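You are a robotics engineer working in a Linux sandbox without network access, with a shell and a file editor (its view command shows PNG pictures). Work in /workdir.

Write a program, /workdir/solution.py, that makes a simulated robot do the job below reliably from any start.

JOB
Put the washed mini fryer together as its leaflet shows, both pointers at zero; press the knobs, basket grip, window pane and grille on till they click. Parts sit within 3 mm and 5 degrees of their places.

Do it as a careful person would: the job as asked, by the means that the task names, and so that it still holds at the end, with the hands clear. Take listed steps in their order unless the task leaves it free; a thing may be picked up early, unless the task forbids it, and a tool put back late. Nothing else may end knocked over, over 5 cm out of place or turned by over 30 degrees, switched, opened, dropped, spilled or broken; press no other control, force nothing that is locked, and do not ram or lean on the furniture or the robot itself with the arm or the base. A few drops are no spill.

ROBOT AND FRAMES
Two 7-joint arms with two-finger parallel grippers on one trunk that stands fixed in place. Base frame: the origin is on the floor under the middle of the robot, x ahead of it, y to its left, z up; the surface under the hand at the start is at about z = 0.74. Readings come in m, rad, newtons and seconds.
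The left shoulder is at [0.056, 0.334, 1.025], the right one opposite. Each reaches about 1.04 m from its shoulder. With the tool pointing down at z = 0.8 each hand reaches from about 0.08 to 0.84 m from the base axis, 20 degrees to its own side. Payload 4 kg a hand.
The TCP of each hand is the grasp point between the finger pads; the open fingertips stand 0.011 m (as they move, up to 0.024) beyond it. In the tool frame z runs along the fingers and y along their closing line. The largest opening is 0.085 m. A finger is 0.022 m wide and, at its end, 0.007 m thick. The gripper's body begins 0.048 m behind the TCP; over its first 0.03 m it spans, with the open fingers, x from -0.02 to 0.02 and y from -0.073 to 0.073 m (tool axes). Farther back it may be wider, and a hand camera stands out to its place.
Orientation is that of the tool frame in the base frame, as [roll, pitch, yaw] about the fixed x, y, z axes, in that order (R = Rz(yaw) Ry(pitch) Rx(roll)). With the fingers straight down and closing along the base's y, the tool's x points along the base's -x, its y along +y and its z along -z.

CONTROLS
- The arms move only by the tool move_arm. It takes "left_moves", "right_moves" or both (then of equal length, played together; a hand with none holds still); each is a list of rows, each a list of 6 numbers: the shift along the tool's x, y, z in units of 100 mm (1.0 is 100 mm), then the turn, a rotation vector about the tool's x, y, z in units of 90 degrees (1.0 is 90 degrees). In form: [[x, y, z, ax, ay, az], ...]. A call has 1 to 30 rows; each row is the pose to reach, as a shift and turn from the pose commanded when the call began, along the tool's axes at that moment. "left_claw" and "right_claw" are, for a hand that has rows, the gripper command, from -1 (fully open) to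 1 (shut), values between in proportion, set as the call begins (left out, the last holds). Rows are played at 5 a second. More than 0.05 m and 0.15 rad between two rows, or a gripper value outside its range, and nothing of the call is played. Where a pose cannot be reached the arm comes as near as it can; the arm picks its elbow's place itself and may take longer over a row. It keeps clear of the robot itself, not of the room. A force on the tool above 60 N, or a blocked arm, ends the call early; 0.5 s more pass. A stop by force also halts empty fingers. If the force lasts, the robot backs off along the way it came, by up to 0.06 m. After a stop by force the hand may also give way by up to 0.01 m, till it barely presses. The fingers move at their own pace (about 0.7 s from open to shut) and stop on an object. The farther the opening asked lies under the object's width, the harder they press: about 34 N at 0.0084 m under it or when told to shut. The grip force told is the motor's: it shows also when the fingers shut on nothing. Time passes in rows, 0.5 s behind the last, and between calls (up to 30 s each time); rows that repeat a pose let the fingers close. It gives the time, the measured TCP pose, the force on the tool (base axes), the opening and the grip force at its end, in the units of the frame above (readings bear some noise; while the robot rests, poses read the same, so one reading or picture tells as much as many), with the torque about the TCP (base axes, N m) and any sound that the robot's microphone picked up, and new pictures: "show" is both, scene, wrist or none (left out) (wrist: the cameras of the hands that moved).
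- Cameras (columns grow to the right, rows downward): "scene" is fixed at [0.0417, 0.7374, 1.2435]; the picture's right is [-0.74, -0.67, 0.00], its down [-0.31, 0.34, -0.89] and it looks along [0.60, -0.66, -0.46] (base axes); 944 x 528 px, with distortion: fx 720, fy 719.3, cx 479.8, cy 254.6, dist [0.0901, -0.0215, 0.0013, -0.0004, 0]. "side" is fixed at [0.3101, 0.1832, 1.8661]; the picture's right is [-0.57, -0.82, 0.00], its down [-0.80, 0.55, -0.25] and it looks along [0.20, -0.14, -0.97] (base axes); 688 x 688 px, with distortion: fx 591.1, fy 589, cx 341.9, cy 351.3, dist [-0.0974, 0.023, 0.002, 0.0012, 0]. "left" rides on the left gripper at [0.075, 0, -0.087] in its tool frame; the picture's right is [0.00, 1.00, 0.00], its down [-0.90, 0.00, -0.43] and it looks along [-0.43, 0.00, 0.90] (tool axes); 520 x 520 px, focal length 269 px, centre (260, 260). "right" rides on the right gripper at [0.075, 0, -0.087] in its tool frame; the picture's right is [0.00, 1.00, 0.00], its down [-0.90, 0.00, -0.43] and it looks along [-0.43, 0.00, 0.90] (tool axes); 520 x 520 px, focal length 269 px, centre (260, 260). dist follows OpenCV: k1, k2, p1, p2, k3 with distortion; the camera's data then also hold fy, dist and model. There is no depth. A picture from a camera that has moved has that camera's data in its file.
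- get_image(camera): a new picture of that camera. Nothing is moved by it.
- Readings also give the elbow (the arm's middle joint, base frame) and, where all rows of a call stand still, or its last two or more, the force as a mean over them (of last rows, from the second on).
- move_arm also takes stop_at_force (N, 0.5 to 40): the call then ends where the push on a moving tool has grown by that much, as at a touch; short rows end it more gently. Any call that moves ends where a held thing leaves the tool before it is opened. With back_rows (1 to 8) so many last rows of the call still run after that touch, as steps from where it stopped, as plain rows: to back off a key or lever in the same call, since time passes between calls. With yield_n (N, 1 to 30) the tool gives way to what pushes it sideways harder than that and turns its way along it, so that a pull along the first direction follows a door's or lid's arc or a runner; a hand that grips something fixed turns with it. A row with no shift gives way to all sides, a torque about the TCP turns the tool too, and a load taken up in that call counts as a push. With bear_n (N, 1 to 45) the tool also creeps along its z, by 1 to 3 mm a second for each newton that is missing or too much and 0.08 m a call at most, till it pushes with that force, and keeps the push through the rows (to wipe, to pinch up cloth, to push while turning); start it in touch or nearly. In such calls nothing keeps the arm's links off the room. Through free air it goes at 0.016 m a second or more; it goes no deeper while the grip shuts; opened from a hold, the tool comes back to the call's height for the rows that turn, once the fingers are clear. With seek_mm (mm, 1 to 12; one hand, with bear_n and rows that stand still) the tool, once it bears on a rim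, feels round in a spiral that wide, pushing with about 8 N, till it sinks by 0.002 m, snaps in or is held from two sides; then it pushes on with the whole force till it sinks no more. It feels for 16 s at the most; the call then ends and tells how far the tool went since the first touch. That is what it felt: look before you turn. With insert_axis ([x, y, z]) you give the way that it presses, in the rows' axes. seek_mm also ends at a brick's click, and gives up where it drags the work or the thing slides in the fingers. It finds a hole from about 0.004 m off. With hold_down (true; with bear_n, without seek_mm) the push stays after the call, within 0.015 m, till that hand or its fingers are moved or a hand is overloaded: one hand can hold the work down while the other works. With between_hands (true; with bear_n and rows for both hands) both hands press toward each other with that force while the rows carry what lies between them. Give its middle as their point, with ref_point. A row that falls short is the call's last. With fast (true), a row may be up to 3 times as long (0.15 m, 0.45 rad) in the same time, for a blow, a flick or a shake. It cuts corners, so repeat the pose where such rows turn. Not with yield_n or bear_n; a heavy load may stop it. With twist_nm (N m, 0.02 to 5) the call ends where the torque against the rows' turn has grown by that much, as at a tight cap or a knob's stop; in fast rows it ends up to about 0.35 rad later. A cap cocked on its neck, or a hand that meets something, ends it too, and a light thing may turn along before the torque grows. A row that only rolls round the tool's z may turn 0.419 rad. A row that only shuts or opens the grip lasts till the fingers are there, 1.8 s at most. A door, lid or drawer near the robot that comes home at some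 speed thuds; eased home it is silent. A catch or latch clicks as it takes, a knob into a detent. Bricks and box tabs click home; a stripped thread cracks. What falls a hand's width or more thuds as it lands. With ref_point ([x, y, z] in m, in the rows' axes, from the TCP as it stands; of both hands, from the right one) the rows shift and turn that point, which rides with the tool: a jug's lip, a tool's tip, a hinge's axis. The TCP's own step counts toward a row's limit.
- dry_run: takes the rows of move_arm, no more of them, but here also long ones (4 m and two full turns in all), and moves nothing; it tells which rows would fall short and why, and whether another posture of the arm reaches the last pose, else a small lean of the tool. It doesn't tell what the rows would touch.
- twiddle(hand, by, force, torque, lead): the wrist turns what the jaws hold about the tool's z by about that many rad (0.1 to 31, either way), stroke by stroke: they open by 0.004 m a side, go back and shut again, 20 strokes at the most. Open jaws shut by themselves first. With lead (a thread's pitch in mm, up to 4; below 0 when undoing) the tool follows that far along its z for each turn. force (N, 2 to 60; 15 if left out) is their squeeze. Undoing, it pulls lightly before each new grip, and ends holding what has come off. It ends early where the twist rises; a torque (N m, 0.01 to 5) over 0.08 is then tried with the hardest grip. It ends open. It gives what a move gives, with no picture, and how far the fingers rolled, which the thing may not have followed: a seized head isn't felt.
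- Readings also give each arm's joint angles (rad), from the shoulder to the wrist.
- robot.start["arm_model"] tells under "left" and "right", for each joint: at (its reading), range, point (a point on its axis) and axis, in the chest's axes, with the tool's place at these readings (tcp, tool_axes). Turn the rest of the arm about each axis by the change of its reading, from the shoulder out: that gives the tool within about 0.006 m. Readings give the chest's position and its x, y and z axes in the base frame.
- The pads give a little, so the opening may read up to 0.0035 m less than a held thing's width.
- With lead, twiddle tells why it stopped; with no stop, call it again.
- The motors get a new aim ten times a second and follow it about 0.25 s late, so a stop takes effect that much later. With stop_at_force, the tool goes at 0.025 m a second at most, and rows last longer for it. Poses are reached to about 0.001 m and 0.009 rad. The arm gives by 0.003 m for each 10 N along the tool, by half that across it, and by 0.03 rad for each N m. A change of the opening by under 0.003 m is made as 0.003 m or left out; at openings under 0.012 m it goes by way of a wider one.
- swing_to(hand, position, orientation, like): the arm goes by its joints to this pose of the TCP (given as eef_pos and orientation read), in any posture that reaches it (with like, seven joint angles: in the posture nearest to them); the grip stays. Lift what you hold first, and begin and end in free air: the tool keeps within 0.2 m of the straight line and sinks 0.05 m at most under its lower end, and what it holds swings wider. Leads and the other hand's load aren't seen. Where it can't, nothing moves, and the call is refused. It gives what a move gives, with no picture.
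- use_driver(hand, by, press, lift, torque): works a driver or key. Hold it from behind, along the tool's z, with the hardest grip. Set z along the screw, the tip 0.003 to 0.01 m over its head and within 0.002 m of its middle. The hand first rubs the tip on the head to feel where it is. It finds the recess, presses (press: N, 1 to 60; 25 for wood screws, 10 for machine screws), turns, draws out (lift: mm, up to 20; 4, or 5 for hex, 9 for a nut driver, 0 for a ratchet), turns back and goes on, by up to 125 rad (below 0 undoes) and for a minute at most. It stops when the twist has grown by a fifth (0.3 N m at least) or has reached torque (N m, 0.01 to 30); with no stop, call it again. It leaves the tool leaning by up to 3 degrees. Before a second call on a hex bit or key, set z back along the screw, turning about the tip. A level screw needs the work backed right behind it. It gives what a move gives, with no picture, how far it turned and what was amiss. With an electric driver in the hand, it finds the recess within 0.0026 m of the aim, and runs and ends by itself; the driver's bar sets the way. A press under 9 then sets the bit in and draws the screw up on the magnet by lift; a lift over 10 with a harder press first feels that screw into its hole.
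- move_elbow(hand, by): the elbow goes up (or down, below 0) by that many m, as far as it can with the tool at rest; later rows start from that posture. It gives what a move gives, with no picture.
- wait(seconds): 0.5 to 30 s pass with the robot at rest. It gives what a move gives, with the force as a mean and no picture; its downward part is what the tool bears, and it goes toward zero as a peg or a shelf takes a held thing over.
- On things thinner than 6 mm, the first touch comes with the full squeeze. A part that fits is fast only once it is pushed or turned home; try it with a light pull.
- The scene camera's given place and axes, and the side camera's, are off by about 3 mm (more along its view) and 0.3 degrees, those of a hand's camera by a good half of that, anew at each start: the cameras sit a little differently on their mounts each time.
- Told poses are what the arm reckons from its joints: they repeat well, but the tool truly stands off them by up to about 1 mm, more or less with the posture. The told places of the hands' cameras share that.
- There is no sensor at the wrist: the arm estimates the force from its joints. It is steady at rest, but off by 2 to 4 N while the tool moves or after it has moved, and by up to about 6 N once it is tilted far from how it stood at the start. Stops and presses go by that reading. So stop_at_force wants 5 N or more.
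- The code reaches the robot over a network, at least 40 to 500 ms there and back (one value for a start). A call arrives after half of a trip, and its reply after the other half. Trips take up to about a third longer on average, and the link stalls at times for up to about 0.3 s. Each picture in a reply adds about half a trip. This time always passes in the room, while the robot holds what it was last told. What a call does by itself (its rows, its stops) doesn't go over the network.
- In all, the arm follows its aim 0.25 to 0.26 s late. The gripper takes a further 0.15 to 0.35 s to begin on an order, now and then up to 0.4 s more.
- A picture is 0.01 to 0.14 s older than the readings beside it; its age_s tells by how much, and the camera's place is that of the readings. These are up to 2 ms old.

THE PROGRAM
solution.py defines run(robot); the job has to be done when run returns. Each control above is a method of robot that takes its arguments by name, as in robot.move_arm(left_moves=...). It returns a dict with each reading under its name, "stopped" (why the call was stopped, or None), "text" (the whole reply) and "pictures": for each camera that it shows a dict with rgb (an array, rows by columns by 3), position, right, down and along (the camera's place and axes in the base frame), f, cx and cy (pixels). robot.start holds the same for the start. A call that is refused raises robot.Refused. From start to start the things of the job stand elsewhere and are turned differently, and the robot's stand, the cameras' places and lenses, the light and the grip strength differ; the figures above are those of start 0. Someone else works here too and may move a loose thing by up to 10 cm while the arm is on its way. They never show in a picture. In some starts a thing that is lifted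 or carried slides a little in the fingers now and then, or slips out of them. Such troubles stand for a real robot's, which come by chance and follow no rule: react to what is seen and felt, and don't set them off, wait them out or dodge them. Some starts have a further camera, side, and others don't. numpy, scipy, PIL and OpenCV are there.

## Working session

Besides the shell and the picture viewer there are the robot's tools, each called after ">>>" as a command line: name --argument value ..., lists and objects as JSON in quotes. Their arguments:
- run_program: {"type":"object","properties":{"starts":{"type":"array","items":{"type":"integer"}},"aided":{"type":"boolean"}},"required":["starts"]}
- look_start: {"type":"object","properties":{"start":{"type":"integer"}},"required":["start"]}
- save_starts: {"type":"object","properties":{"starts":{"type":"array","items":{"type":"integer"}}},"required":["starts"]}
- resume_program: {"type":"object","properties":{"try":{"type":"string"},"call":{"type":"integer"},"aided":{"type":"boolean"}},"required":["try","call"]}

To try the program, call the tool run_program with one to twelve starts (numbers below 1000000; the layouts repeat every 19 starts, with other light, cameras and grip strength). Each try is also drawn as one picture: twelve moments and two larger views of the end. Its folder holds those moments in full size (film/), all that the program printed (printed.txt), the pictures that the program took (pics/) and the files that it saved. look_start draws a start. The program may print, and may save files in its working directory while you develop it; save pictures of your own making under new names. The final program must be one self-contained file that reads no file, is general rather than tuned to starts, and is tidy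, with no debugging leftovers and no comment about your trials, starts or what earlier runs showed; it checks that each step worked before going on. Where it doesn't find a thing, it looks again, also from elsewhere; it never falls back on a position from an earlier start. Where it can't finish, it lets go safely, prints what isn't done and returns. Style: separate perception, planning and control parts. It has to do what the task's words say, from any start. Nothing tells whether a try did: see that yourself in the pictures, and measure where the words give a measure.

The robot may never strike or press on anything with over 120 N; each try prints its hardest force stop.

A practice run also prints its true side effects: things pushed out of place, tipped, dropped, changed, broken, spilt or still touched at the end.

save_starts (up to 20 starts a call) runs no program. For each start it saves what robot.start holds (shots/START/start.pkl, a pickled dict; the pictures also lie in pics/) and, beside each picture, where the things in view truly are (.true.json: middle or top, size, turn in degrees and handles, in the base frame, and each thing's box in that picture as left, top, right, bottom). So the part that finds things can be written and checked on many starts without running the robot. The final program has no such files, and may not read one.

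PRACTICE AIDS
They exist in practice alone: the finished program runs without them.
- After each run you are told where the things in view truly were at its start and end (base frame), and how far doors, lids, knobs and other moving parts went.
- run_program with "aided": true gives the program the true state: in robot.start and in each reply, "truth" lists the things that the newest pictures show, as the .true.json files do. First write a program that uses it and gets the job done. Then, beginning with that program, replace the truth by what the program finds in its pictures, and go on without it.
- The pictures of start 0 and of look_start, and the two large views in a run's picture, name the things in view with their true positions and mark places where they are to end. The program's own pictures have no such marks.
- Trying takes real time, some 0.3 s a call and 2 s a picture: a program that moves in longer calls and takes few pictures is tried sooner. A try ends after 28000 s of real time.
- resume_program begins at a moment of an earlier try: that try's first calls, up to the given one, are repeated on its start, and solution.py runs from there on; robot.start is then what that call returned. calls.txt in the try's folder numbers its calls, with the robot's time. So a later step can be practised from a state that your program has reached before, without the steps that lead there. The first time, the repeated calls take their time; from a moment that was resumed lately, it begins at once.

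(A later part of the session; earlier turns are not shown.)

>>> run_program --starts '[48,49,50,51,52,53,54,55,57]' --aided true

```text
start 48: the program ran to its end; ended at 1617 s after 389 calls; force stops 0; side effects: none; picture: runs/020_start48/film.png
truly, at the start (base frame, m): enamel oil pan middle [0.552, 0.149, 0.786], turned -97.0 degrees; heating unit middle [0.607, -0.223, 0.809], turned -89.0 degrees; small mesh basket middle [0.503, 0.35, 0.786], turned -79.0 degrees; mini fryer cover middle [0.465, -0.403, 0.767], turned -89.0 degrees; grease filter pad middle [0.779, 0.232, 0.756], turned -87.0 degrees; charcoal filter pad middle [0.773, 0.347, 0.756], turned -87.0 degrees; pointer knob middle [0.696, 0.097, 0.748], turned -116.0 degrees; pointer knob middle [0.768, 0.075, 0.748], turned -93.0 degrees; basket grip middle [0.662, 0.34, 0.749], turned -174.0 degrees; window pane middle [0.692, -0.388, 0.746], turned -106.0 degrees; vent grille middle [0.839, -0.367, 0.746], turned -119.0 degrees; mini fryer housing middle [0.603, -0.05, 0.803], turned -90.0 degrees; golden spring roll middle [0.546, 0.495, 0.755], turned -3.0 degrees; golden spring roll middle [0.543, 0.543, 0.755], turned 2.0 degrees; small nugget middle [0.641, 0.503, 0.754], turned 4.0 degrees
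truly, at the end (base frame, m): enamel oil pan middle [0.594, -0.05, 0.817], turned -90.0 degrees; heating unit middle [0.839, -0.064, 0.836], turned -87.0 degrees; small mesh basket middle [0.605, 0.172, 0.786], turned -83.0 degrees; mini fryer cover middle [0.465, -0.403, 0.767], turned -89.0 degrees; grease filter pad middle [0.779, 0.232, 0.756], turned -87.0 degrees; charcoal filter pad middle [0.773, 0.347, 0.756], turned -87.0 degrees; pointer knob middle [0.696, 0.097, 0.748], turned -116.0 degrees; pointer knob middle [0.768, 0.075, 0.748], turned -93.0 degrees; basket grip middle [0.663, 0.341, 0.749], turned -172.0 degrees; window pane middle [0.692, -0.388, 0.746], turned -106.0 degrees; vent grille middle [0.839, -0.367, 0.746], turned -119.0 degrees; golden spring roll middle [0.546, 0.495, 0.755], turned -3.0 degrees; golden spring roll middle [0.543, 0.543, 0.755], turned 2.0 degrees; small nugget middle [0.641, 0.503, 0.754], turned 4.0 degrees; golden spring roll middle [0.546, 0.591, 0.755], turned -2.0 degrees; draining tray middle [0.61, 0.567, 0.746], turned -90.0 degrees
the oil pan is not in the fingers; trying again
the heating unit is not in the fingers; trying again
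the heating unit has moved; trying again
there is no way to the heating unit; trying again
there is no way to the heating unit; trying again
Not done: fitting the heating unit, fitting the temperature knob, fitting the timer knob, fitting the basket, fitting the basket grip, fitting the cover, fitting the window pane, fitting the grease filter pad, fitting the charcoal filter pad, fitting the grille

start 49: the program ran to its end; ended at 2237 s after 542 calls; force stops 0; side effects: none; picture: runs/020_start49/film.png
truly, at the start (base frame, m): enamel oil pan middle [0.564, 0.15, 0.786], turned -80.0 degrees; heating unit middle [0.598, -0.227, 0.809], turned -86.0 degrees; small mesh basket middle [0.562, 0.357, 0.786], turned -84.0 degrees; mini fryer cover middle [0.534, -0.401, 0.767], turned -89.0 degrees; grease filter pad middle [0.777, 0.234, 0.756], turned -91.0 degrees; charcoal filter pad middle [0.779, 0.349, 0.756], turned -91.0 degrees; pointer knob middle [0.711, 0.215, 0.748], turned -116.0 degrees; pointer knob middle [0.72, 0.073, 0.748], turned -78.0 degrees; basket grip middle [0.701, 0.342, 0.749], turned 177.0 degrees; window pane middle [0.683, -0.384, 0.746], turned -80.0 degrees; vent grille middle [0.775, -0.408, 0.746], turned -74.0 degrees; golden spring roll middle [0.546, 0.495, 0.755], turned -3.0 degrees; golden spring roll middle [0.543, 0.543, 0.755], turned 2.0 degrees; small nugget middle [0.641, 0.503, 0.754], turned 4.0 degrees; mini fryer housing middle [0.603, -0.05, 0.803], turned -90.0 degrees; golden spring roll middle [0.546, 0.591, 0.755], turned -2.0 degrees
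truly, at the end (base frame, m): enamel oil pan middle [0.594, -0.049, 0.817], turned -90.0 degrees; heating unit middle [0.634, -0.05, 0.847], turned -90.0 degrees; small mesh basket middle [0.56, -0.05, 0.835], turned -90.0 degrees; mini fryer cover middle [0.534, -0.401, 0.767], turned -89.0 degrees; grease filter pad middle [0.777, 0.234, 0.756], turned -91.0 degrees; charcoal filter pad middle [0.779, 0.349, 0.756], turned -91.0 degrees; pointer knob middle [0.715, -0.078, 0.917], turned -92.0 degrees; pointer knob middle [0.715, -0.022, 0.917], turned -90.0 degrees; basket grip middle [0.548, 0.129, 0.752], turned -80.0 degrees; window pane middle [0.683, -0.384, 0.746], turned -80.0 degrees; vent grille middle [0.775, -0.408, 0.746], turned -74.0 degrees; golden spring roll middle [0.546, 0.495, 0.755], turned -3.0 degrees; golden spring roll middle [0.543, 0.543, 0.755], turned 2.0 degrees; small nugget middle [0.641, 0.503, 0.754], turned 4.0 degrees; draining tray middle [0.61, 0.567, 0.746], turned -90.0 degrees; golden spring roll middle [0.543, 0.639, 0.755], turned 3.0 degrees
the oil pan is not in the fingers; trying again
the basket grip is not in the fingers; trying again
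the basket grip has moved; trying again
the basket grip has moved; trying again
the basket grip has moved; trying again
the basket grip has moved; trying again
the basket grip has moved; trying again
the basket grip has moved; trying again
the basket grip has moved; trying again
the basket grip has moved; trying again
the basket grip has moved; trying again
the basket grip has moved; trying again
the basket grip has moved; trying again
the basket grip has moved; trying again
the basket grip has moved; trying again
the basket grip has moved; trying again
the basket grip has moved; trying again
Not done: fitting the basket grip, fitting the cover, fitting the window pane, fitting the grease filter pad, fitting the charcoal filter pad, fitting the grille

start 50: the simulator could not run this start; take another

start 51: the program ran to its end; ended at 4988 s after 1139 calls; force stops 0; side effects: none; picture: runs/020_start51/film.png
truly, at the start (base frame, m): enamel oil pan middle [0.6, 0.154, 0.786], turned -96.0 degrees; heating unit middle [0.556, -0.231, 0.809], turned -96.0 degrees; small mesh basket middle [0.55, 0.337, 0.786], turned -93.0 degrees; mini fryer cover middle [0.499, -0.395, 0.767], turned -89.0 degrees; grease filter pad middle [0.784, 0.267, 0.756], turned -94.0 degrees; charcoal filter pad middle [0.793, 0.382, 0.756], turned -94.0 degrees; pointer knob middle [0.755, 0.164, 0.748], turned -83.0 degrees; pointer knob middle [0.738, 0.097, 0.748], turned -85.0 degrees; basket grip middle [0.697, 0.311, 0.749], turned 178.0 degrees; window pane middle [0.721, -0.336, 0.746], turned -89.0 degrees; vent grille middle [0.821, -0.369, 0.746], turned -104.0 degrees; mini fryer housing middle [0.603, -0.05, 0.803], turned -90.0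 degrees; golden spring roll middle [0.546, 0.495, 0.755], turned -3.0 degrees; golden spring roll middle [0.543, 0.543, 0.755], turned 2.0 degrees; small nugget middle [0.641, 0.503, 0.754], turned 4.0 degrees
truly, at the end (base frame, m): enamel oil pan middle [0.593, -0.051, 0.817], turned -90.0 degrees; heating unit middle [0.615, -0.146, 0.805], turned -79.0 degrees; small mesh basket middle [0.55, 0.337, 0.786], turned -93.0 degrees; mini fryer cover middle [0.499, -0.395, 0.767], turned -89.0 degrees; grease filter pad middle [0.784, 0.267, 0.756], turned -94.0 degrees; charcoal filter pad middle [0.793, 0.382, 0.756], turned -94.0 degrees; pointer knob middle [0.755, 0.164, 0.748], turned -83.0 degrees; pointer knob middle [0.738, 0.097, 0.748], turned -85.0 degrees; basket grip middle [0.697, 0.311, 0.749], turned 178.0 degrees; window pane middle [0.721, -0.336, 0.746], turned -89.0 degrees; vent grille middle [0.821, -0.369, 0.746], turned -104.0 degrees; golden spring roll middle [0.546, 0.495, 0.755], turned -3.0 degrees; golden spring roll middle [0.543, 0.543, 0.755], turned 2.0 degrees; small nugget middle [0.641, 0.503, 0.754], turned 4.0 degrees; golden spring roll middle [0.546, 0.591, 0.755], turned -2.0 degrees; draining tray middle [0.61, 0.567, 0.746], turned -90.0 degrees
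the heating unit is not in the fingers; trying again
Not done: fitting the heating unit, fitting the temperature knob, fitting the timer knob, fitting the basket, fitting the basket grip, fitting the cover, fitting the window pane, fitting the grease filter pad, fitting the charcoal filter pad, fitting the grille

start 52: the program ran to its end; ended at 806 s after 246 calls; force stops 0; side effects: none; picture: runs/020_start52/film.png
truly, at the start (base frame, m): enamel oil pan middle [0.51, 0.162, 0.786], turned -90.0 degrees; heating unit middle [0.663, -0.234, 0.809], turned -96.0 degrees; small mesh basket middle [0.479, 0.338, 0.786], turned -89.0 degrees; mini fryer cover middle [0.542, -0.425, 0.767], turned -84.0 degrees; grease filter pad middle [0.773, 0.254, 0.756], turned -97.0 degrees; charcoal filter pad middle [0.788, 0.368, 0.756], turned -97.0 degrees; pointer knob middle [0.699, 0.2, 0.748], turned -78.0 degrees; pointer knob middle [0.69, 0.098, 0.748], turned -95.0 degrees; basket grip middle [0.66, 0.338, 0.749], turned 166.0 degrees; window pane middle [0.706, -0.417, 0.746], turned -94.0 degrees; vent grille middle [0.805, -0.386, 0.746], turned -101.0 degrees; mini fryer housing middle [0.603, -0.05, 0.803], turned -90.0 degrees; mini fryer leaflet middle [0.892, -0.05, 0.873], turned -91.0 degrees; golden spring roll middle [0.546, 0.495, 0.755], turned -3.0 degrees; golden spring roll middle [0.543, 0.543, 0.755], turned 2.0 degrees
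truly, at the end (base frame, m): enamel oil pan middle [0.593, -0.05, 0.817], turned -90.0 degrees; heating unit middle [0.636, -0.05, 0.848], turned -90.0 degrees; small mesh basket middle [0.479, 0.338, 0.786], turned -89.0 degrees; mini fryer cover middle [0.542, -0.425, 0.767], turned -84.0 degrees; grease filter pad middle [0.773, 0.254, 0.756], turned -97.0 degrees; charcoal filter pad middle [0.788, 0.368, 0.756], turned -97.0 degrees; pointer knob middle [0.699, 0.2, 0.748], turned -78.0 degrees; pointer knob middle [0.642, -0.07, 0.79], turned -94.0 degrees; basket grip middle [0.66, 0.338, 0.749], turned 166.0 degrees; window pane middle [0.706, -0.417, 0.746], turned -94.0 degrees; vent grille middle [0.805, -0.386, 0.746], turned -101.0 degrees; golden spring roll middle [0.546, 0.495, 0.755], turned -3.0 degrees; golden spring roll middle [0.543, 0.543, 0.755], turned 2.0 degrees; small nugget middle [0.641, 0.503, 0.754], turned 4.0 degrees; golden spring roll middle [0.546, 0.591, 0.755], turned -2.0 degrees; draining tray middle [0.61, 0.567, 0.746], turned -90.0 degrees
the oil pan is not in the fingers; trying again
the temperature knob is not in the fingers; trying again
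the temperature knob is not to be seen; trying again
the temperature knob is not to be seen; trying again
the temperature knob is not to be seen; trying again
Not done: fitting the temperature knob, fitting the timer knob, fitting the basket, fitting the basket grip, fitting the cover, fitting the window pane, fitting the grease filter pad, fitting the charcoal filter pad, fitting the grille

start 53: the program ran to its end; ended at 1108 s after 417 calls; force stops 0; side effects: none; picture: runs/020_start53/film.png
truly, at the start (base frame, m): enamel oil pan middle [0.522, 0.151, 0.786], turned -94.0 degrees; heating unit middle [0.568, -0.234, 0.809], turned -91.0 degrees; small mesh basket middle [0.535, 0.356, 0.786], turned -83.0 degrees; mini fryer cover middle [0.493, -0.401, 0.767], turned -89.0 degrees; grease filter pad middle [0.809, 0.251, 0.756], turned -92.0 degrees; charcoal filter pad middle [0.812, 0.366, 0.756], turned -92.0 degrees; pointer knob middle [0.692, 0.208, 0.748], turned -65.0 degrees; pointer knob middle [0.719, 0.126, 0.748], turned -88.0 degrees; basket grip middle [0.721, 0.301, 0.749], turned -162.0 degrees; window pane middle [0.675, -0.368, 0.746], turned -100.0 degrees; vent grille middle [0.789, -0.367, 0.746], turned -104.0 degrees; mini fryer housing middle [0.603, -0.05, 0.803], turned -90.0 degrees; golden spring roll middle [0.546, 0.495, 0.755], turned -3.0 degrees; mini fryer leaflet middle [0.896, -0.052, 0.873], turned -91.0 degrees; golden spring roll middle [0.543, 0.543, 0.755], turned 2.0 degrees; small nugget middle [0.641, 0.503, 0.754], turned 4.0 degrees
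truly, at the end (base frame, m): enamel oil pan middle [0.594, -0.05, 0.817], turned -90.0 degrees; heating unit middle [0.634, -0.05, 0.847], turned -90.0 degrees; small mesh basket middle [0.559, -0.051, 0.835], turned -90.0 degrees; mini fryer cover middle [0.594, -0.05, 0.883], turned -90.0 degrees; grease filter pad middle [0.647, -0.05, 0.881], turned -90.0 degrees; charcoal filter pad middle [0.647, -0.05, 0.888], turned -89.0 degrees; pointer knob middle [0.714, -0.077, 0.917], turned -91.0 degrees; pointer knob middle [0.714, -0.021, 0.917], turned -89.0 degrees; basket grip middle [0.442, -0.052, 0.881], turned -89.0 degrees; window pane middle [0.546, -0.05, 0.881], turned -90.0 degrees; vent grille middle [0.646, -0.049, 0.89], turned -90.0 degrees; golden spring roll middle [0.546, 0.495, 0.755], turned -3.0 degrees; golden spring roll middle [0.543, 0.543, 0.755], turned 2.0 degrees; small nugget middle [0.641, 0.503, 0.754], turned 4.0 degrees; golden spring roll middle [0.546, 0.591, 0.755], turned -2.0 degrees; draining tray middle [0.61, 0.567, 0.746], turned -90.0 degrees
the timer knob has moved; trying again
the timer knob is not in the fingers; trying again
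the basket grip is not in the fingers; trying again
the charcoal filter pad is not in the fingers; trying again
The fryer is put together.

start 54: the program ran to its end; ended at 2961 s after 840 calls; force stops 1, the hardest at 60 N; side effects: none; picture: runs/020_start54/film.png
truly, at the start (base frame, m): enamel oil pan middle [0.582, 0.154, 0.786], turned -91.0 degrees; heating unit middle [0.59, -0.231, 0.809], turned -89.0 degrees; small mesh basket middle [0.443, 0.33, 0.786], turned -77.0 degrees; mini fryer cover middle [0.552, -0.417, 0.767], turned -78.0 degrees; grease filter pad middle [0.778, 0.235, 0.756], turned -88.0 degrees; charcoal filter pad middle [0.774, 0.35, 0.756], turned -88.0 degrees; pointer knob middle [0.758, 0.14, 0.748], turned -90.0 degrees; pointer knob middle [0.733, 0.077, 0.748], turned -86.0 degrees; basket grip middle [0.657, 0.305, 0.749], turned -176.0 degrees; window pane middle [0.724, -0.367, 0.746], turned -92.0 degrees; vent grille middle [0.905, -0.365, 0.746], turned -69.0 degrees; mini fryer housing middle [0.603, -0.05, 0.803], turned -90.0 degrees; golden spring roll middle [0.546, 0.495, 0.755], turned -3.0 degrees; golden spring roll middle [0.543, 0.543, 0.755], turned 2.0 degrees; mini fryer leaflet middle [0.891, -0.044, 0.873], turned -89.0 degrees; small nugget middle [0.641, 0.503, 0.754], turned 4.0 degrees
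truly, at the end (base frame, m): enamel oil pan middle [0.591, -0.053, 0.817], turned -89.0 degrees; heating unit middle [0.631, -0.052, 0.847], turned -89.0 degrees; small mesh basket middle [0.557, -0.056, 0.835], turned -91.0 degrees; mini fryer cover middle [0.592, -0.052, 0.883], turned -89.0 degrees; grease filter pad middle [0.644, -0.052, 0.881], turned -89.0 degrees; charcoal filter pad middle [0.644, -0.05, 0.888], turned -89.0 degrees; pointer knob middle [0.711, -0.022, 0.917], turned -89.0 degrees; pointer knob middle [0.712, -0.078, 0.917], turned -88.0 degrees; basket grip middle [0.441, -0.053, 0.881], turned -91.0 degrees; window pane middle [0.544, -0.053, 0.881], turned 91.0 degrees; vent grille middle [0.644, -0.051, 0.89], turned 91.0 degrees; golden spring roll middle [0.546, 0.495, 0.755], turned -3.0 degrees; golden spring roll middle [0.543, 0.543, 0.755], turned 2.0 degrees; small nugget middle [0.641, 0.503, 0.754], turned 4.0 degrees; golden spring roll middle [0.546, 0.591, 0.755], turned -2.0 degrees; draining tray middle [0.61, 0.567, 0.746], turned -90.0 degrees
the oil pan is not in the fingers; trying again
the temperature knob is not in the fingers; trying again
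the basket is not in the fingers; trying again
the basket grip is not in the fingers; trying again
the window pane is not in the fingers; trying again
the right arm was stopped on its way; trying again
the right arm was stopped on its way; trying again
the grease filter pad is not in the fingers; trying again
the grille is not in the fingers; trying again
the right arm was stopped on its way; trying again
the grille has moved; trying again
The fryer is put together.

start 55: the program ran to its end; ended at 1192 s after 269 calls; force stops 0; side effects: none; picture: runs/020_start55/film.png
truly, at the start (base frame, m): enamel oil pan middle [0.554, 0.147, 0.786], turned -95.0 degrees; heating unit middle [0.664, -0.229, 0.809], turned -87.0 degrees; small mesh basket middle [0.494, 0.323, 0.786], turned -83.0 degrees; mini fryer cover middle [0.56, -0.433, 0.767], turned -94.0 degrees; grease filter pad middle [0.775, 0.247, 0.756], turned -86.0 degrees; charcoal filter pad middle [0.767, 0.362, 0.756], turned -86.0 degrees; pointer knob middle [0.754, 0.142, 0.748], turned -93.0 degrees; pointer knob middle [0.725, 0.075, 0.748], turned -114.0 degrees; basket grip middle [0.624, 0.35, 0.749], turned 180.0 degrees; window pane middle [0.712, -0.383, 0.746], turned -89.0 degrees; vent grille middle [0.88, -0.334, 0.746], turned -86.0 degrees; mini fryer housing middle [0.603, -0.05, 0.803], turned -90.0 degrees
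truly, at the end (base frame, m): enamel oil pan middle [0.592, -0.049, 0.817], turned -90.0 degrees; heating unit middle [0.738, -0.415, 0.757], turned -177.0 degrees; small mesh basket middle [0.557, 0.338, 0.794], turned -83.0 degrees; mini fryer cover middle [0.56, -0.433, 0.767], turned -94.0 degrees; grease filter pad middle [0.775, 0.247, 0.756], turned -86.0 degrees; charcoal filter pad middle [0.767, 0.362, 0.756], turned -86.0 degrees; pointer knob middle [0.754, 0.142, 0.748], turned -93.0 degrees; pointer knob middle [0.725, 0.075, 0.748], turned -114.0 degrees; basket grip middle [0.625, 0.351, 0.749], turned 180.0 degrees; window pane middle [0.72, -0.478, 0.746], turned -58.0 degrees; vent grille middle [0.88, -0.334, 0.746], turned -86.0 degrees; golden spring roll middle [0.546, 0.495, 0.755], turned -3.0 degrees; golden spring roll middle [0.543, 0.543, 0.755], turned 2.0 degrees; small nugget middle [0.641, 0.503, 0.754], turned 4.0 degrees; golden spring roll middle [0.546, 0.591, 0.755], turned -2.0 degrees; draining tray middle [0.61, 0.567, 0.746], turned -90.0 degrees
the heating unit is not in the fingers; trying again
there is no way to the heating unit; trying again
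the heating unit is not to be seen; trying again
the heating unit is not to be seen; trying again
Not done: fitting the heating unit, fitting the temperature knob, fitting the timer knob, fitting the basket, fitting the basket grip, fitting the cover, fitting the window pane, fitting the grease filter pad, fitting the charcoal filter pad, fitting the grille

start 57: the program ran to its end; ended at 292 s after 94 calls; force stops 0; side effects: none; picture: runs/020_start57/film.png
truly, at the start (base frame, m): enamel oil pan middle [0.553, 0.147, 0.786], turned -85.0 degrees; heating unit middle [0.556, -0.228, 0.809], turned -84.0 degrees; small mesh basket middle [0.493, 0.341, 0.786], turned -68.0 degrees; mini fryer cover middle [0.509, -0.413, 0.767], turned -84.0 degrees; grease filter pad middle [0.776, 0.225, 0.756], turned -108.0 degrees; charcoal filter pad middle [0.81, 0.335, 0.756], turned -108.0 degrees; pointer knob middle [0.701, 0.217, 0.748], turned -96.0 degrees; pointer knob middle [0.699, 0.125, 0.748], turned -97.0 degrees; basket grip middle [0.651, 0.302, 0.749], turned 178.0 degrees; window pane middle [0.713, -0.368, 0.746], turned -71.0 degrees; vent grille middle [0.89, -0.376, 0.746], turned -71.0 degrees; mini fryer housing middle [0.603, -0.05, 0.803], turned -90.0 degrees
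truly, at the end (base frame, m): enamel oil pan middle [0.553, 0.147, 0.786], turned -85.0 degrees; heating unit middle [0.556, -0.228, 0.809], turned -84.0 degrees; small mesh basket middle [0.493, 0.341, 0.786], turned -68.0 degrees; mini fryer cover middle [0.509, -0.413, 0.767], turned -84.0 degrees; grease filter pad middle [0.682, 0.225, 0.756], turned -107.0 degrees; charcoal filter pad middle [0.714, 0.335, 0.756], turned -107.0 degrees; pointer knob middle [0.636, 0.223, 0.748], turned -107.0 degrees; pointer knob middle [0.699, 0.125, 0.748], turned -97.0 degrees; basket grip middle [0.65, 0.302, 0.749], turned 178.0 degrees; window pane middle [0.713, -0.368, 0.746], turned -71.0 degrees; vent grille middle [0.801, -0.408, 0.746], turned -72.0 degrees; mini fryer housing middle [0.603, -0.05, 0.803], turned -90.0 degrees; golden spring roll middle [0.546, 0.495, 0.755], turned -3.0 degrees; golden spring roll middle [0.543, 0.543, 0.755], turned 2.0 degrees; small nugget middle [0.641, 0.503, 0.754], turned 4.0 degrees; golden spring roll middle [0.546, 0.591, 0.755], turned -2.0 degrees
```

```bash
cd /workdir; ls; ls src dev; wc -l src/*; cat dev/mk.sh; cat dev/sum.sh; ls runs | tail -30
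```

```text
dev
lst.py
pics
runs
shots
solution.py
src
src_v1
src_v2
start0
v
dev:
ba.py
base0.py
base1.py
c1.py
data.py
e1.py
e2.py
e3.py
e4.py
e5.py
e6.py
e7.py
e8.py
ed1.py
ed2.py
ed3.py
ed4.py
ed5.py
ed6.py
geo.py
h_drop.py
h_leaf.py
kin.py
leafrect.pkl
lib.py
mk.sh
models.py
mont.py
mounts
p1.py
params.pkl
q1.py
q2.py
q3.py
q4.py
q4.sh
q5.py
q6.py
q6s.py
q7.py
r1.py
r2.py
r3.py
r4.py
r5.py
r6.py
s1.py
s2.py
s3.py
s4.py
s5.py
s6.py
s7.py
sub.py
sum.sh
t1.py
t2.py
t3.py
vis.py

src:
00_geometry.py
10_parts.py
15_shapes.py
16_models.py
20_perception.py
22_finding.py
30_planning.py
40_control.py
50_job.py
90_dev.py
   137 src/00_geometry.py
   213 src/10_parts.py
   123 src/15_shapes.py
    61 src/16_models.py
   214 src/20_perception.py
   201 src/22_finding.py
   382 src/30_planning.py
   105 src/40_control.py
   499 src/50_job.py
    61 src/90_dev.py
  1996 total
#!/bin/bash
cd /workdir/src
ALL="00_geometry.py 10_parts.py 15_shapes.py 16_models.py 20_perception.py 22_finding.py 30_planning.py 40_control.py 50_job.py"
case $1 in
 dev) cat $ALL 90_dev.py $2 > ../solution.py;;
 final) cat $ALL > ../solution.py;;
 lib) cat $ALL > ../dev/lib.py;;
esac
#!/bin/bash
# one short report for each of the last N runs
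for d in $(ls -d /workdir/runs/* | tail -${1:-1}); do echo "## $(basename $d) $(tail -1 $d/log.txt) calls $(wc -l < $d/calls.txt) elbow $(grep -o 'E-0\.[0-9]*' $d/log.txt | sort | tail -1) | $(tail -1 $d/printed.txt | cut -c1-80)"
awk '/^=====/{p=$2" "$3} /SETBACK|Traceback|Error|NOTE|CHANGED/{print "   ",n,p,$0} /^[0-9]/{n=$1} /STOP/ && !/touch/{print "   ",p,$1,$3,substr($0,index($0,"STOP"),110)} /HEARD/ && !/snap/{print "   ",p,$1,$3,substr($0,index($0,"HEARD"))} /seek_mm/{print "   ",p,$1,"seek"} /<press<fit/ && /lower/{print "   ",p,$1,"fingertip press"}' $d/log.txt | sed 's/ cpu//;s/  */ /g' | cut -c1-170 | head -${2:-12}; done
014_start26
014_start28
014_start29
014_start31
014_start32
014_start33
014_start34
015_start24
016_start40
016_start41
016_start42
016_start43
016_start44
016_start45
016_start46
016_start47
017_start0
018_start0
019_start20
019_start21
019_start22
020_start48
020_start49
020_start50
020_start51
020_start52
020_start53
020_start54
020_start55
020_start57
```

```bash
cd /workdir; cat src/00_geometry.py src/10_parts.py src/15_shapes.py
```

```text
"""Put the mini fryer together, part by part, in the order of its leaflet.

The parts are found in the hand cameras' pictures by fitting models of their edges.  Each is
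gripped, checked in the fingers, lowered onto its seat by touch, pressed where it has to click
and then looked at again.  Lengths are in metres, except in the tables of the parts, which are
in millimetres; angles are in degrees.
"""
from dataclasses import dataclass, field, replace
from itertools import islice, product

import cv2
import numpy as np
from scipy import ndimage
from scipy.spatial.transform import Rotation

# ======================================================================================
# Geometry
# ======================================================================================

MM = 0.001
TABLE = 0.74
UP = np.array([0.0, 0.0, 1.0])
DOWN = np.diag([-1.0, 1.0, -1.0])       # fingers down, the camera on the robot's side


def turn(vector):
    """Rotation matrix of a rotation vector given in degrees."""
    return Rotation.from_rotvec(vector, degrees=True).as_matrix()


def unit(vector):
    return vector / np.linalg.norm(vector)


def frame(position=(0, 0, 0), rotation=np.eye(3)):
    pose = np.eye(4)
    pose[:3, :3], pose[:3, 3] = rotation, position
    return pose


def level(x, y, z, yaw=0.0):
    return frame((x, y, z), turn(UP * yaw))


def inverse(pose):
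    return frame(-pose[:3, :3].T @ pose[:3, 3], pose[:3, :3].T)


def carry(pose, points):
    return np.asarray(points) @ pose[:3, :3].T + pose[:3, 3]


def raised(pose, height):
    return frame(UP * height) @ pose


def swung(pose, point, vector):
    """The pose turned about a point by a rotation vector."""
    return frame(point, turn(vector)) @ frame(-point) @ pose


def yaw_of(pose):
    return np.degrees(np.arctan2(pose[1, 0], pose[0, 0]))


def tilt_of(pose):
    return np.degrees(np.arccos(np.clip(pose[2, 2], -1, 1)))


def wrapped(angle, period=360.0):
    return (angle + period / 2) % period - period / 2


def apart(first, second):
    """Distance and angle between two poses."""
    step = inverse(first) @ second
    return np.linalg.norm(step[:3, 3]), np.degrees(Rotation.from_matrix(step[:3, :3]).magnitude())


def between(first, second, share):
    step = inverse(first) @ second
    vector = Rotation.from_matrix(step[:3, :3]).as_rotvec(degrees=True)
    return first @ frame(step[:3, 3] * share, turn(vector * share))


def tool_axes(spin, lean=(0.0, 0.0)):
    """Axes of a tool spun about the vertical, its fingers leaning out along the vector `lean`."""
    return turn((lean[1], -lean[0], 0.0)) @ turn(UP * spin) @ DOWN


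def spin_and_lean(pose):
    """The reverse of tool_axes."""
    along = pose[:3, 2]
    out = np.linalg.norm(along[:2])
    lean = along[:2] / max(out, 1e-9) * np.degrees(np.arctan2(out, -along[2]))
    return yaw_of(turn((-lean[1], lean[0], 0.0)) @ pose[:3, :3] @ DOWN), lean


# ======================================================================================
# The gripper
# ======================================================================================

HANDS = ('left', 'right')
WIDEST = 0.085
FINGER_HALF_WIDTH = 0.011
FINGER_THICKNESS = 0.007
CAMERA_PLACE = np.array([0.075, 0.0, -0.0872])
CAMERA_AXES = turn((0, -25.5, 0)) @ np.array([[0.0, -1, 0], [1, 0, 0], [0, 0, 1]])


def finger_reach(gap):
    """How far the fingertips stand beyond the TCP; they swing forward as they shut."""
    return np.sqrt(0.0568 ** 2 - (0.03706 - (WIDEST - gap) / 2) ** 2) - 0.03203


def finger_points(gap):
    """Points on the slim ends of the fingers, in the tool's frame."""
    return np.array([(x, side * (gap / 2 + out), finger_reach(gap) - back)
                     for x in (-FINGER_HALF_WIDTH, 0, FINGER_HALF_WIDTH) for side in (-1, 1)
                     for out in (0, FINGER_THICKNESS) for back in (0, 0.012, 0.024)])


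def body_points(gap):
    """Points on the knuckles, the palm, the camera and the wrist, in the tool's frame."""
    tip, half = finger_reach(gap), gap / 2
    knuckles = [(x, side * y, z) for x in (-0.014, 0.014) for side in (-1, 1) for y, z in (
        (half + 0.016, tip - 0.038), (half + 0.031, tip - 0.050), (0.061 + half / 5, -0.064), (0.068, -0.088))]
    palm = list(product((-0.02, 0.02), (-0.02, 0.02), (-0.05,)))
    fittings = list(product((-0.07, 0.06, 0.10), (-0.025, 0, 0.025), (-0.08, -0.125)))
    wrist = [(radius * np.cos(a), radius * np.sin(a), z) for a in np.radians(range(0, 360, 45))
             for radius, z in ((0.04, -0.08), (0.045, -0.12), (0.05, -0.17), (0.05, -0.24), (0.05, -0.33))]
    return np.array(knuckles + palm + fittings + wrist + [(0.10, 0, -0.16)])


def hand_points(gap):
    return np.vstack([finger_points(gap), body_points(gap)])


# ======================================================================================
# The parts
# ======================================================================================
# A part's frame lies in the middle of its underside and is turned as in the finished fryer,
# whose basket grip points along -x.

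@dataclass(frozen=True)
class Grasp:
    tools: tuple            # the tool's pose in the part's frame; two of them for both hands
    width: float
    opening: float
    cost: float
    seats: bool             # the fingers leave room to set the part onto its seat


def pinches(places, width, opening, spins, rolls=(0,), slants=(0,), cost=0.0, seats=True):
    """Grasps whose fingertips come down to `places`, rolled about and slanted along their closing line."""
    grasps = []
    for spin, roll, slant in product(spins, sorted({s * r for r in rolls for s in (1, -1)}),
                                     sorted({s * r for r in slants for s in (1, -1)})):
        axes = tool_axes(spin) @ turn((slant, roll, 0))
        back = UP * FINGER_HALF_WIDTH * abs(np.sin(np.radians(roll))) - axes[:, 2] * finger_reach(width * MM)
        tools = tuple(frame(np.array(place) * MM + back, axes) for place in places)
        grasps.append(Grasp(tools, width * MM, opening * MM, cost + abs(roll) + 2 * abs(slant), seats))
    return grasps


X, Y, Z = (1, 0, 0), (0, 1, 0), (0, 0, 1)


def flat_jaws(width, z, thickness):
    """The pinching lines of a flat part: across it, in the middle or near an end, and through its long edges."""
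    return (*(((0, y, z), X, width) for y in (0, -30, 30)), *(((x, 0, z), Z, thickness) for x in (5 - width / 2, width / 2 - 5)))


@dataclass(frozen=True)
class Kind:
    boxes: tuple            # (x, y, length, breadth, bottom, top) of the blocks that enclose it
    grasps: tuple = ()
    period: float = 360.0   # it looks and fits the same after this turn
    entry: float = 0.0      # the height over its seat from which it has to come straight down
    slack: float = 2.5      # held this near to its seat's height, it is in
    press: tuple = ()       # (x, y, z, opening) for the fingertips, if it has to click
    perch: float = 0.0      # it may lie on a rack of about this height
    peek: tuple = (0, 0)    # held this far aside, it doesn't hide its seat from the camera
    jaws: tuple = ()        # (place, direction, width) of the lines along which it can be pinched however it lies
    sag: float = 0.0        # held in one hand, its far side hangs this much lower
    two_faced: bool = False     # it is the same upside down

    @property
    def height(self):
        return max(box[5] for box in self.boxes) * MM

    @property
    def corners(self):
        return np.array([(x + a * length / 2, y + b * breadth / 2, z) for x, y, length, breadth, *ends in self.boxes
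                         for a in (-1, 1) for b in (-1, 1) for z in ends]) * MM

    @property
    def middle(self):
        return (self.corners.min(axis=0) + self.corners.max(axis=0)) / 2

    def resting(self, tilt=(0, 0, 0)):
        """The pose in which it lies on the origin when it is tipped by a rotation vector."""
        rotation = turn(tilt)
        return frame(-np.append(rotation[:2] @ self.middle, (self.corners @ rotation[2]).min()), rotation)

    @property
    def underside(self):
        """Points all over the bottoms of the blocks."""
        return np.array([(x + a, y + b, bottom) for x, y, length, breadth, bottom, _ in self.boxes
                         for a in np.linspace(-length / 2, length / 2, 2 + int(length) // 30)
                         for b in np.linspace(-breadth / 2, breadth / 2, 2 + int(breadth) // 30)]) * MM


ACROSS_X, ACROSS_Y = (90, 270), (180, 0)
PAD = Kind(
    boxes=((0, 0, 38, 82, 0, 7),), period=180, entry=16, slack=4.5, perch=12, two_faced=True,
    jaws=flat_jaws(38, 3.5, 7),
    grasps=(*pinches([(0, 0, 1.2)], 38, 52, ACROSS_X, (0, 5), (0, 3, 6)),
            *pinches([(0, 0, 2.6)], 38, 52, ACROSS_X, (0, 5), (3,), cost=4),
            *pinches([(0, 0, -2.5)], 82, 85, ACROSS_Y, (10, 15, 20, 25, 30), seats=False),
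            *pinches([(0, 0, 0.8)], 82, 85, ACROSS_Y, (0, 5, 10, 15, 20, 25), cost=30, seats=False)))
KINDS = {
    'leaflet': Kind(boxes=tuple((7 * i, 0, 193 - 14 * i, 420, 0, 28 + 24 * i) for i in range(11))),
    'housing': Kind(boxes=((0, 0, 180, 150, 0, 120), (0, 0, 90, 178, 80, 108), (116, 0, 56, 88, 0, 75),
                           (-108, 0, 36, 38, 90, 127))),
    'pan': Kind(
        boxes=((0, 0, 188, 158, 0, 92),), period=180, entry=96, slack=14, sag=85,
        jaws=tuple(jaw for side in (-1, 1) for jaw in (((0, 73.5 * side, 79), Y, 11), ((88.5 * side, 0, 79), X, 11))),
        grasps=(*pinches([(0, 73.5, 71), (0, -73.5, 71)], 11, 30, ACROSS_Y, (10, 15, 20, 25, 30, 35, 40)),
                *pinches([(0, 73.5, 77), (0, -73.5, 77)], 11, 26, ACROSS_Y, (10, 15, 20, 25, 30), cost=12))),
    'heater': Kind(
        boxes=((82, 0, 52, 112, 0, 128), (82, 0, 8, 64, 128, 137), (-26, 0, 164, 104, 0, 12),
               (32, 0, 50, 60, 0, 110)), entry=86, slack=3.5,
        jaws=tuple(((82, y, 108), X, 52) for y in (0, -40, 40)),
        grasps=pinches([(82, 0, 99)], 52, 75, ACROSS_X, (0, 10, 16, 22, 28, 34))),
    'knob': Kind(
        boxes=((0, 0, 27, 11, 0, 17), (0, 0, 11, 27, 0, 17)), entry=10, slack=3.5, press=(2, 0, 16, 0),
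        jaws=tuple(((0, 0, 8), turn(UP * angle)[0], 26) for angle in range(0, 180, 15)),
        grasps=(*pinches([(0, 0, 2.2)], 25.5, 42, ACROSS_Y, (0, 10, 16, 22, 28, 34)),
                *pinches([(0, 0, 2.2)], 25.5, 42, (160, 200, 140, 220, 125, 235, 55, 305), (0, 10, 16, 22, 28, 34), cost=6),
                *pinches([(0, 0, 4.5)], 25.5, 38, (125, 150, 180, 210, 235), (0, 12), (8,), seats=False))),
    'basket': Kind(
        boxes=((25, 0, 128, 114, 0, 59), (-64, 0, 50, 26, 50, 81), (-77.5, 0, 13, 12, 81, 93)), entry=76,
        jaws=(((-77.5, 0, 88), X, 13), ((-77.7, 0, 76), Y, 27), ((25, -55, 50), Y, 3), ((25, 55, 50), Y, 3), ((86, 0, 50), X, 3)),
        grasps=pinches([(-77.5, 0, 82.7)], 13, 32, ACROSS_X, (0, 6, 12))),
    'grip': Kind(
        boxes=((0, 0, 104, 23, 0, 18),), entry=13, slack=3.5, press=(40, 0, 18, 0), peek=(30, 35),
        jaws=(((40, 0, 9), Y, 22), ((40, 0, 9), Z, 17), ((-15, 0, 10), Y, 20)),
        grasps=pinches([(40, 0, 3)], 22, 42, ACROSS_Y, (0, 8, 14, 20, 26, 32))),
    'cover': Kind(
        boxes=((0, 0, 188, 158, 0, 21), (0, 0, 13, 80, 21, 54), (51.5, 0, 46, 90, 21, 37)), entry=30,
        jaws=(((0, 0, 45), X, 13),),
        grasps=pinches([(0, 0, 38)], 13, 32, ACROSS_X, (0, 8, 14, 20, 26))),
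    'pane': Kind(
        boxes=((0, 0, 50, 100, 0, 13),), period=180, entry=8, press=(0, 0, 12.5, 33),
        jaws=flat_jaws(50, 8, 10.5),
        grasps=pinches([(0, 0, 6)], 50, 66, ACROSS_X, (0, 6, 12), (0, 3))),
    'pale pad': PAD,
    'dark pad': PAD,
    'grille': Kind(
        boxes=((0, 0, 52, 96, 0, 11),), period=180, entry=11, slack=3.0, press=(0, 0, 11, 33),
        jaws=flat_jaws(52, 5.5, 11),
        grasps=(*pinches([(0, 0, 2.5)], 52, 68, ACROSS_X, (0, 6, 12, 18)),
                *pinches([(0, 0, 4)], 52, 68, ACROSS_X, (0, 6, 12), (4,)))),
}


@dataclass(eq=False)
class Part:
    name: str
    kind_name: str
    host: 'Part' = None     # the part that it is fitted to
    place: tuple = (0, 0, 0)    # its seat in the host's frame
    pose: np.ndarray = None
    last: np.ndarray = None     # where it was before its pose got lost
    fitted: bool = False
    clicked: bool = False

    @property
    def kind(self):
        return KINDS[self.kind_name]

    @property
    def seat(self):
        return self.host.pose @ frame(np.array(self.place) * MM)

    @property
    def middle(self):
        return carry(self.pose, self.kind.middle)

    @property
    def corners(self):
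        return carry(self.pose, self.kind.corners)

    @property
    def on_fryer(self):
        return self.corners[:, 2].min() > TABLE + 0.025

    @property
    def upset(self):
        return tilt_of(self.pose) > 10

    def settle(self):
        """Take it to stand flat on the table if it very nearly does."""
        if tilt_of(self.pose) < 2 and self.pose[2, 3] < TABLE + 0.0025:
            self.pose = level(*self.pose[:2, 3], TABLE, yaw_of(self.pose))

    def lose(self):
        if self.pose is not None:
            self.last, self.pose = self.middle, None

    def distances(self, points):
        """How far each point lies outside its blocks; less than zero within them."""
        boxes, local = np.array(self.kind.boxes) * MM, carry(inverse(self.pose), points)[:, None]
        out = np.dstack([abs(local[..., :2] - boxes[:, :2]) - boxes[:, 2:4] / 2,
                         np.maximum(boxes[:, 4] - local[..., 2], local[..., 2] - boxes[:, 5])])
        return (np.linalg.norm(np.maximum(out, 0), axis=2) + np.minimum(out.max(axis=2), 0)).min(axis=1)

    def alike(self, pose):
        """The poses in which it looks and fits as in this one."""
        return [pose @ level(0, 0, 0, yaw) for yaw in np.arange(0, 360, self.kind.period)]

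    def turned_like(self, pose, model):
        return min(self.alike(pose), key=lambda other: apart(other, model)[1])

    def seats(self):
        return self.alike(self.seat)

    def nearest_seat(self):
        return self.turned_like(self.seat, self.pose)


def fryer_parts():
    """The housing and what is fitted to it, in the order of the leaflet's steps."""
    housing = Part('housing', 'housing', fitted=True)
    pan = Part('oil pan', 'pan', housing, (0, 0, 31))
    heater = Part('heating unit', 'heater', pan, (41.6, 0, 9))
    basket = Part('basket', 'basket', pan, (-34, 0, 18))
    cover = Part('cover', 'cover', pan, (0, 0, 85))
    return [housing, pan, heater,
            Part('temperature knob', 'knob', heater, (82.1, -28, 128)),
            Part('timer knob', 'knob', heater, (82.1, 28, 128)),
            basket,
            Part('basket grip', 'grip', basket, (-117.3, 0, 82)),
            cover,
            Part('window pane', 'pane', cover, (-48.2, 0, 18)),
            Part('grease filter pad', 'pale pad', cover, (51.5, 0, 22)),
            Part('charcoal filter pad', 'dark pad', cover, (51.5, 0, 29)),
            Part('grille', 'grille', cover, (51.5, 0, 28))]


# ======================================================================================
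# Perception: what the parts look like
# ======================================================================================

DARK, ANY, LIGHT = -1, 0, 1


@dataclass(frozen=True)
class Block:
    """An upright block with rounded corners; one without height is a mark on a face."""
    x: float
    y: float
    length: float
    breadth: float
    radius: float
    bottom: float
    top: float
    tone: int = DARK        # how it stands out from what lies round it; None if it only blanks its part's edges
    flare: float = 0.0      # how much farther out its sides stand at the bottom
    wall: float = 0.0       # the width of its rim, if it is open at the top
    hole: int = None        # how the opening stands out from the rim, if it does
    crease: int = None      # how the top stands out from the sides, if it does
    taper: float = 0.0      # by what share its breadth grows from one end to the other

    def ring(self, z, out=0.0):
        """The corners of its outline, anticlockwise."""
        radius = max(self.radius + out, 0.01)
        reach = np.array([self.length, self.breadth]) / 2 + out - radius
        arc = np.linspace(0, 90, 2 + min(int(self.radius / 1.5), 5))
        x, y = np.transpose([reach * signs + radius * np.array([np.cos(a), np.sin(a)])
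                             for quarter, signs in enumerate(((1, 1), (-1, 1), (-1, -1), (1, -1)))
                             for a in np.radians(90 * quarter + arc)])
        return np.column_stack([self.x + x, self.y + y * (1 + self.taper * x / self.length), np.full(len(x), z)]) * MM

    def edges(self):
        """Start, end, the normals of the two faces that meet there and its tone as outline and as crease."""
        height = self.top - self.bottom
        top, bottom, inner = self.ring(self.top), self.ring(self.bottom, self.flare), self.ring(self.top, -self.wall)
        sides = np.cross(np.roll(top, -1, axis=0) - top, top - bottom if height else UP)
        sides /= np.maximum(np.linalg.norm(sides, axis=1, keepdims=True), 1e-12)
        real = np.flatnonzero(np.linalg.norm(sides, axis=1) > 0.5)
        for this, following in zip(real, np.roll(real, -1)):
            end = (this + 1) % len(top)
            yield top[this], top[end], UP, sides[this] * bool(height), self.tone, self.crease
            if height:
                yield bottom[this], bottom[end], sides[this], -UP, self.tone, None
                yield bottom[end], top[end], sides[this], sides[following], self.tone, None
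            if self.hole is not None:
                yield inner[this], inner[end], UP, 0 * UP, self.hole, None

    def span(self, starts, eye, inset):
        """The shares of their way between which lines from `starts` to `eye` run inside it."""
        around = np.array([(np.cos(a), np.sin(a), 0) for a in np.radians(range(0, 360, 45))])
        normals = np.vstack([around, UP, -UP])
        reach = np.array([self.length, self.breadth, 0]) / 2 - self.radius
        limits = np.append(abs(around) @ reach + self.radius + self.flare / 2 - inset,
                           (self.top - self.bottom + inset, 0)) * MM
        slopes = (eye - starts) @ normals.T
        shares = (limits - starts @ normals.T) / np.where(abs(slopes) < 1e-9, 1e-9, slopes)
        return (np.where(slopes <= -1e-9, shares, 0).max(axis=1), np.where(slopes > -1e-9, shares, 1).min(axis=1))

    def hides(self, points, eye):
        """Which of the points, given in its part's frame, it hides from the eye."""
        origin = np.array([self.x, self.y, self.bottom]) * MM
        starts, eye = points - origin, eye - origin
        enter, leave = self.span(starts, eye, 0.0)
        hidden = (leave - enter) * np.linalg.norm(eye - starts, axis=1) > 1.5 * MM
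        if self.wall:
            first, last = self.span(starts, eye, self.wall)
            hidden &= (first > enter + 0.002) | (last < leave - 0.002)
        return hidden


@dataclass(frozen=True)
class Stroke:
    """A line that is seen from the side `normal`, with a face of the given tone on its left."""
    corners: tuple
    normal: tuple
    tone: int

    def edges(self):
        corners = np.array(self.corners) * MM
        for start, end in zip(corners, corners[1:]):
            yield start, end, np.array(self.normal), 0 * UP, self.tone, None


class Shape:
    """A thing's blocks and points along their edges, of which the share `sure` shows in any light."""

    def __init__(self, *pieces, spacing, sure=0.8):
        self.sure = sure
        self.solids = {index: piece for index, piece in enumerate(pieces)
                       if isinstance(piece, Block) and piece.top > piece.bottom}
        rows = []
        for owner, piece in enumerate(pieces):
            for start, end, first, second, tone, crease in piece.edges():
                length = np.linalg.norm(end - start) / MM
                count = 0 if tone is None else int(np.ceil(length / spacing - 0.02))
                rows += [(start + (step + 0.5) / count * (end - start), (end - start) / length / MM, first, second, tone,
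                          crease is not None, crease or ANY, length / count / spacing, owner) for step in range(count)]
        (self.points, self.tangents, self.first, self.second, self.tones, self.creased, self.crease_tones,
         self.weights, self.owners) = map(np.array, zip(*rows))
        self.radius = np.percentile(np.linalg.norm(self.points[:, :2], axis=1), 80)

    def facing(self, eye):
        """The edge points that show to an eye: their numbers, tangents (inside on the left) and tones."""
        sight = eye - self.points
        first, second = (np.einsum('ij,ij->i', normals, sight) > 0 for normals in (self.first, self.second))
        shown = np.flatnonzero((first != second) | first & self.creased)
        tones = np.where(first & second, self.crease_tones, self.tones)
        return shown, self.tangents[shown] * np.where(first[shown], 1, -1)[:, None], tones[shown]

    def hides(self, points, eye, owners=None):
        hidden = np.zeros(len(points), bool)
        for index, block in self.solids.items():
            if block.tone is not None or owners is not None:
                hidden |= block.hides(points, eye) & (owners != index)
        return hidden

    def hulls(self):
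        return [np.vstack([block.ring(block.bottom, block.flare), block.ring(block.top)]) for block in self.solids.values()]
```

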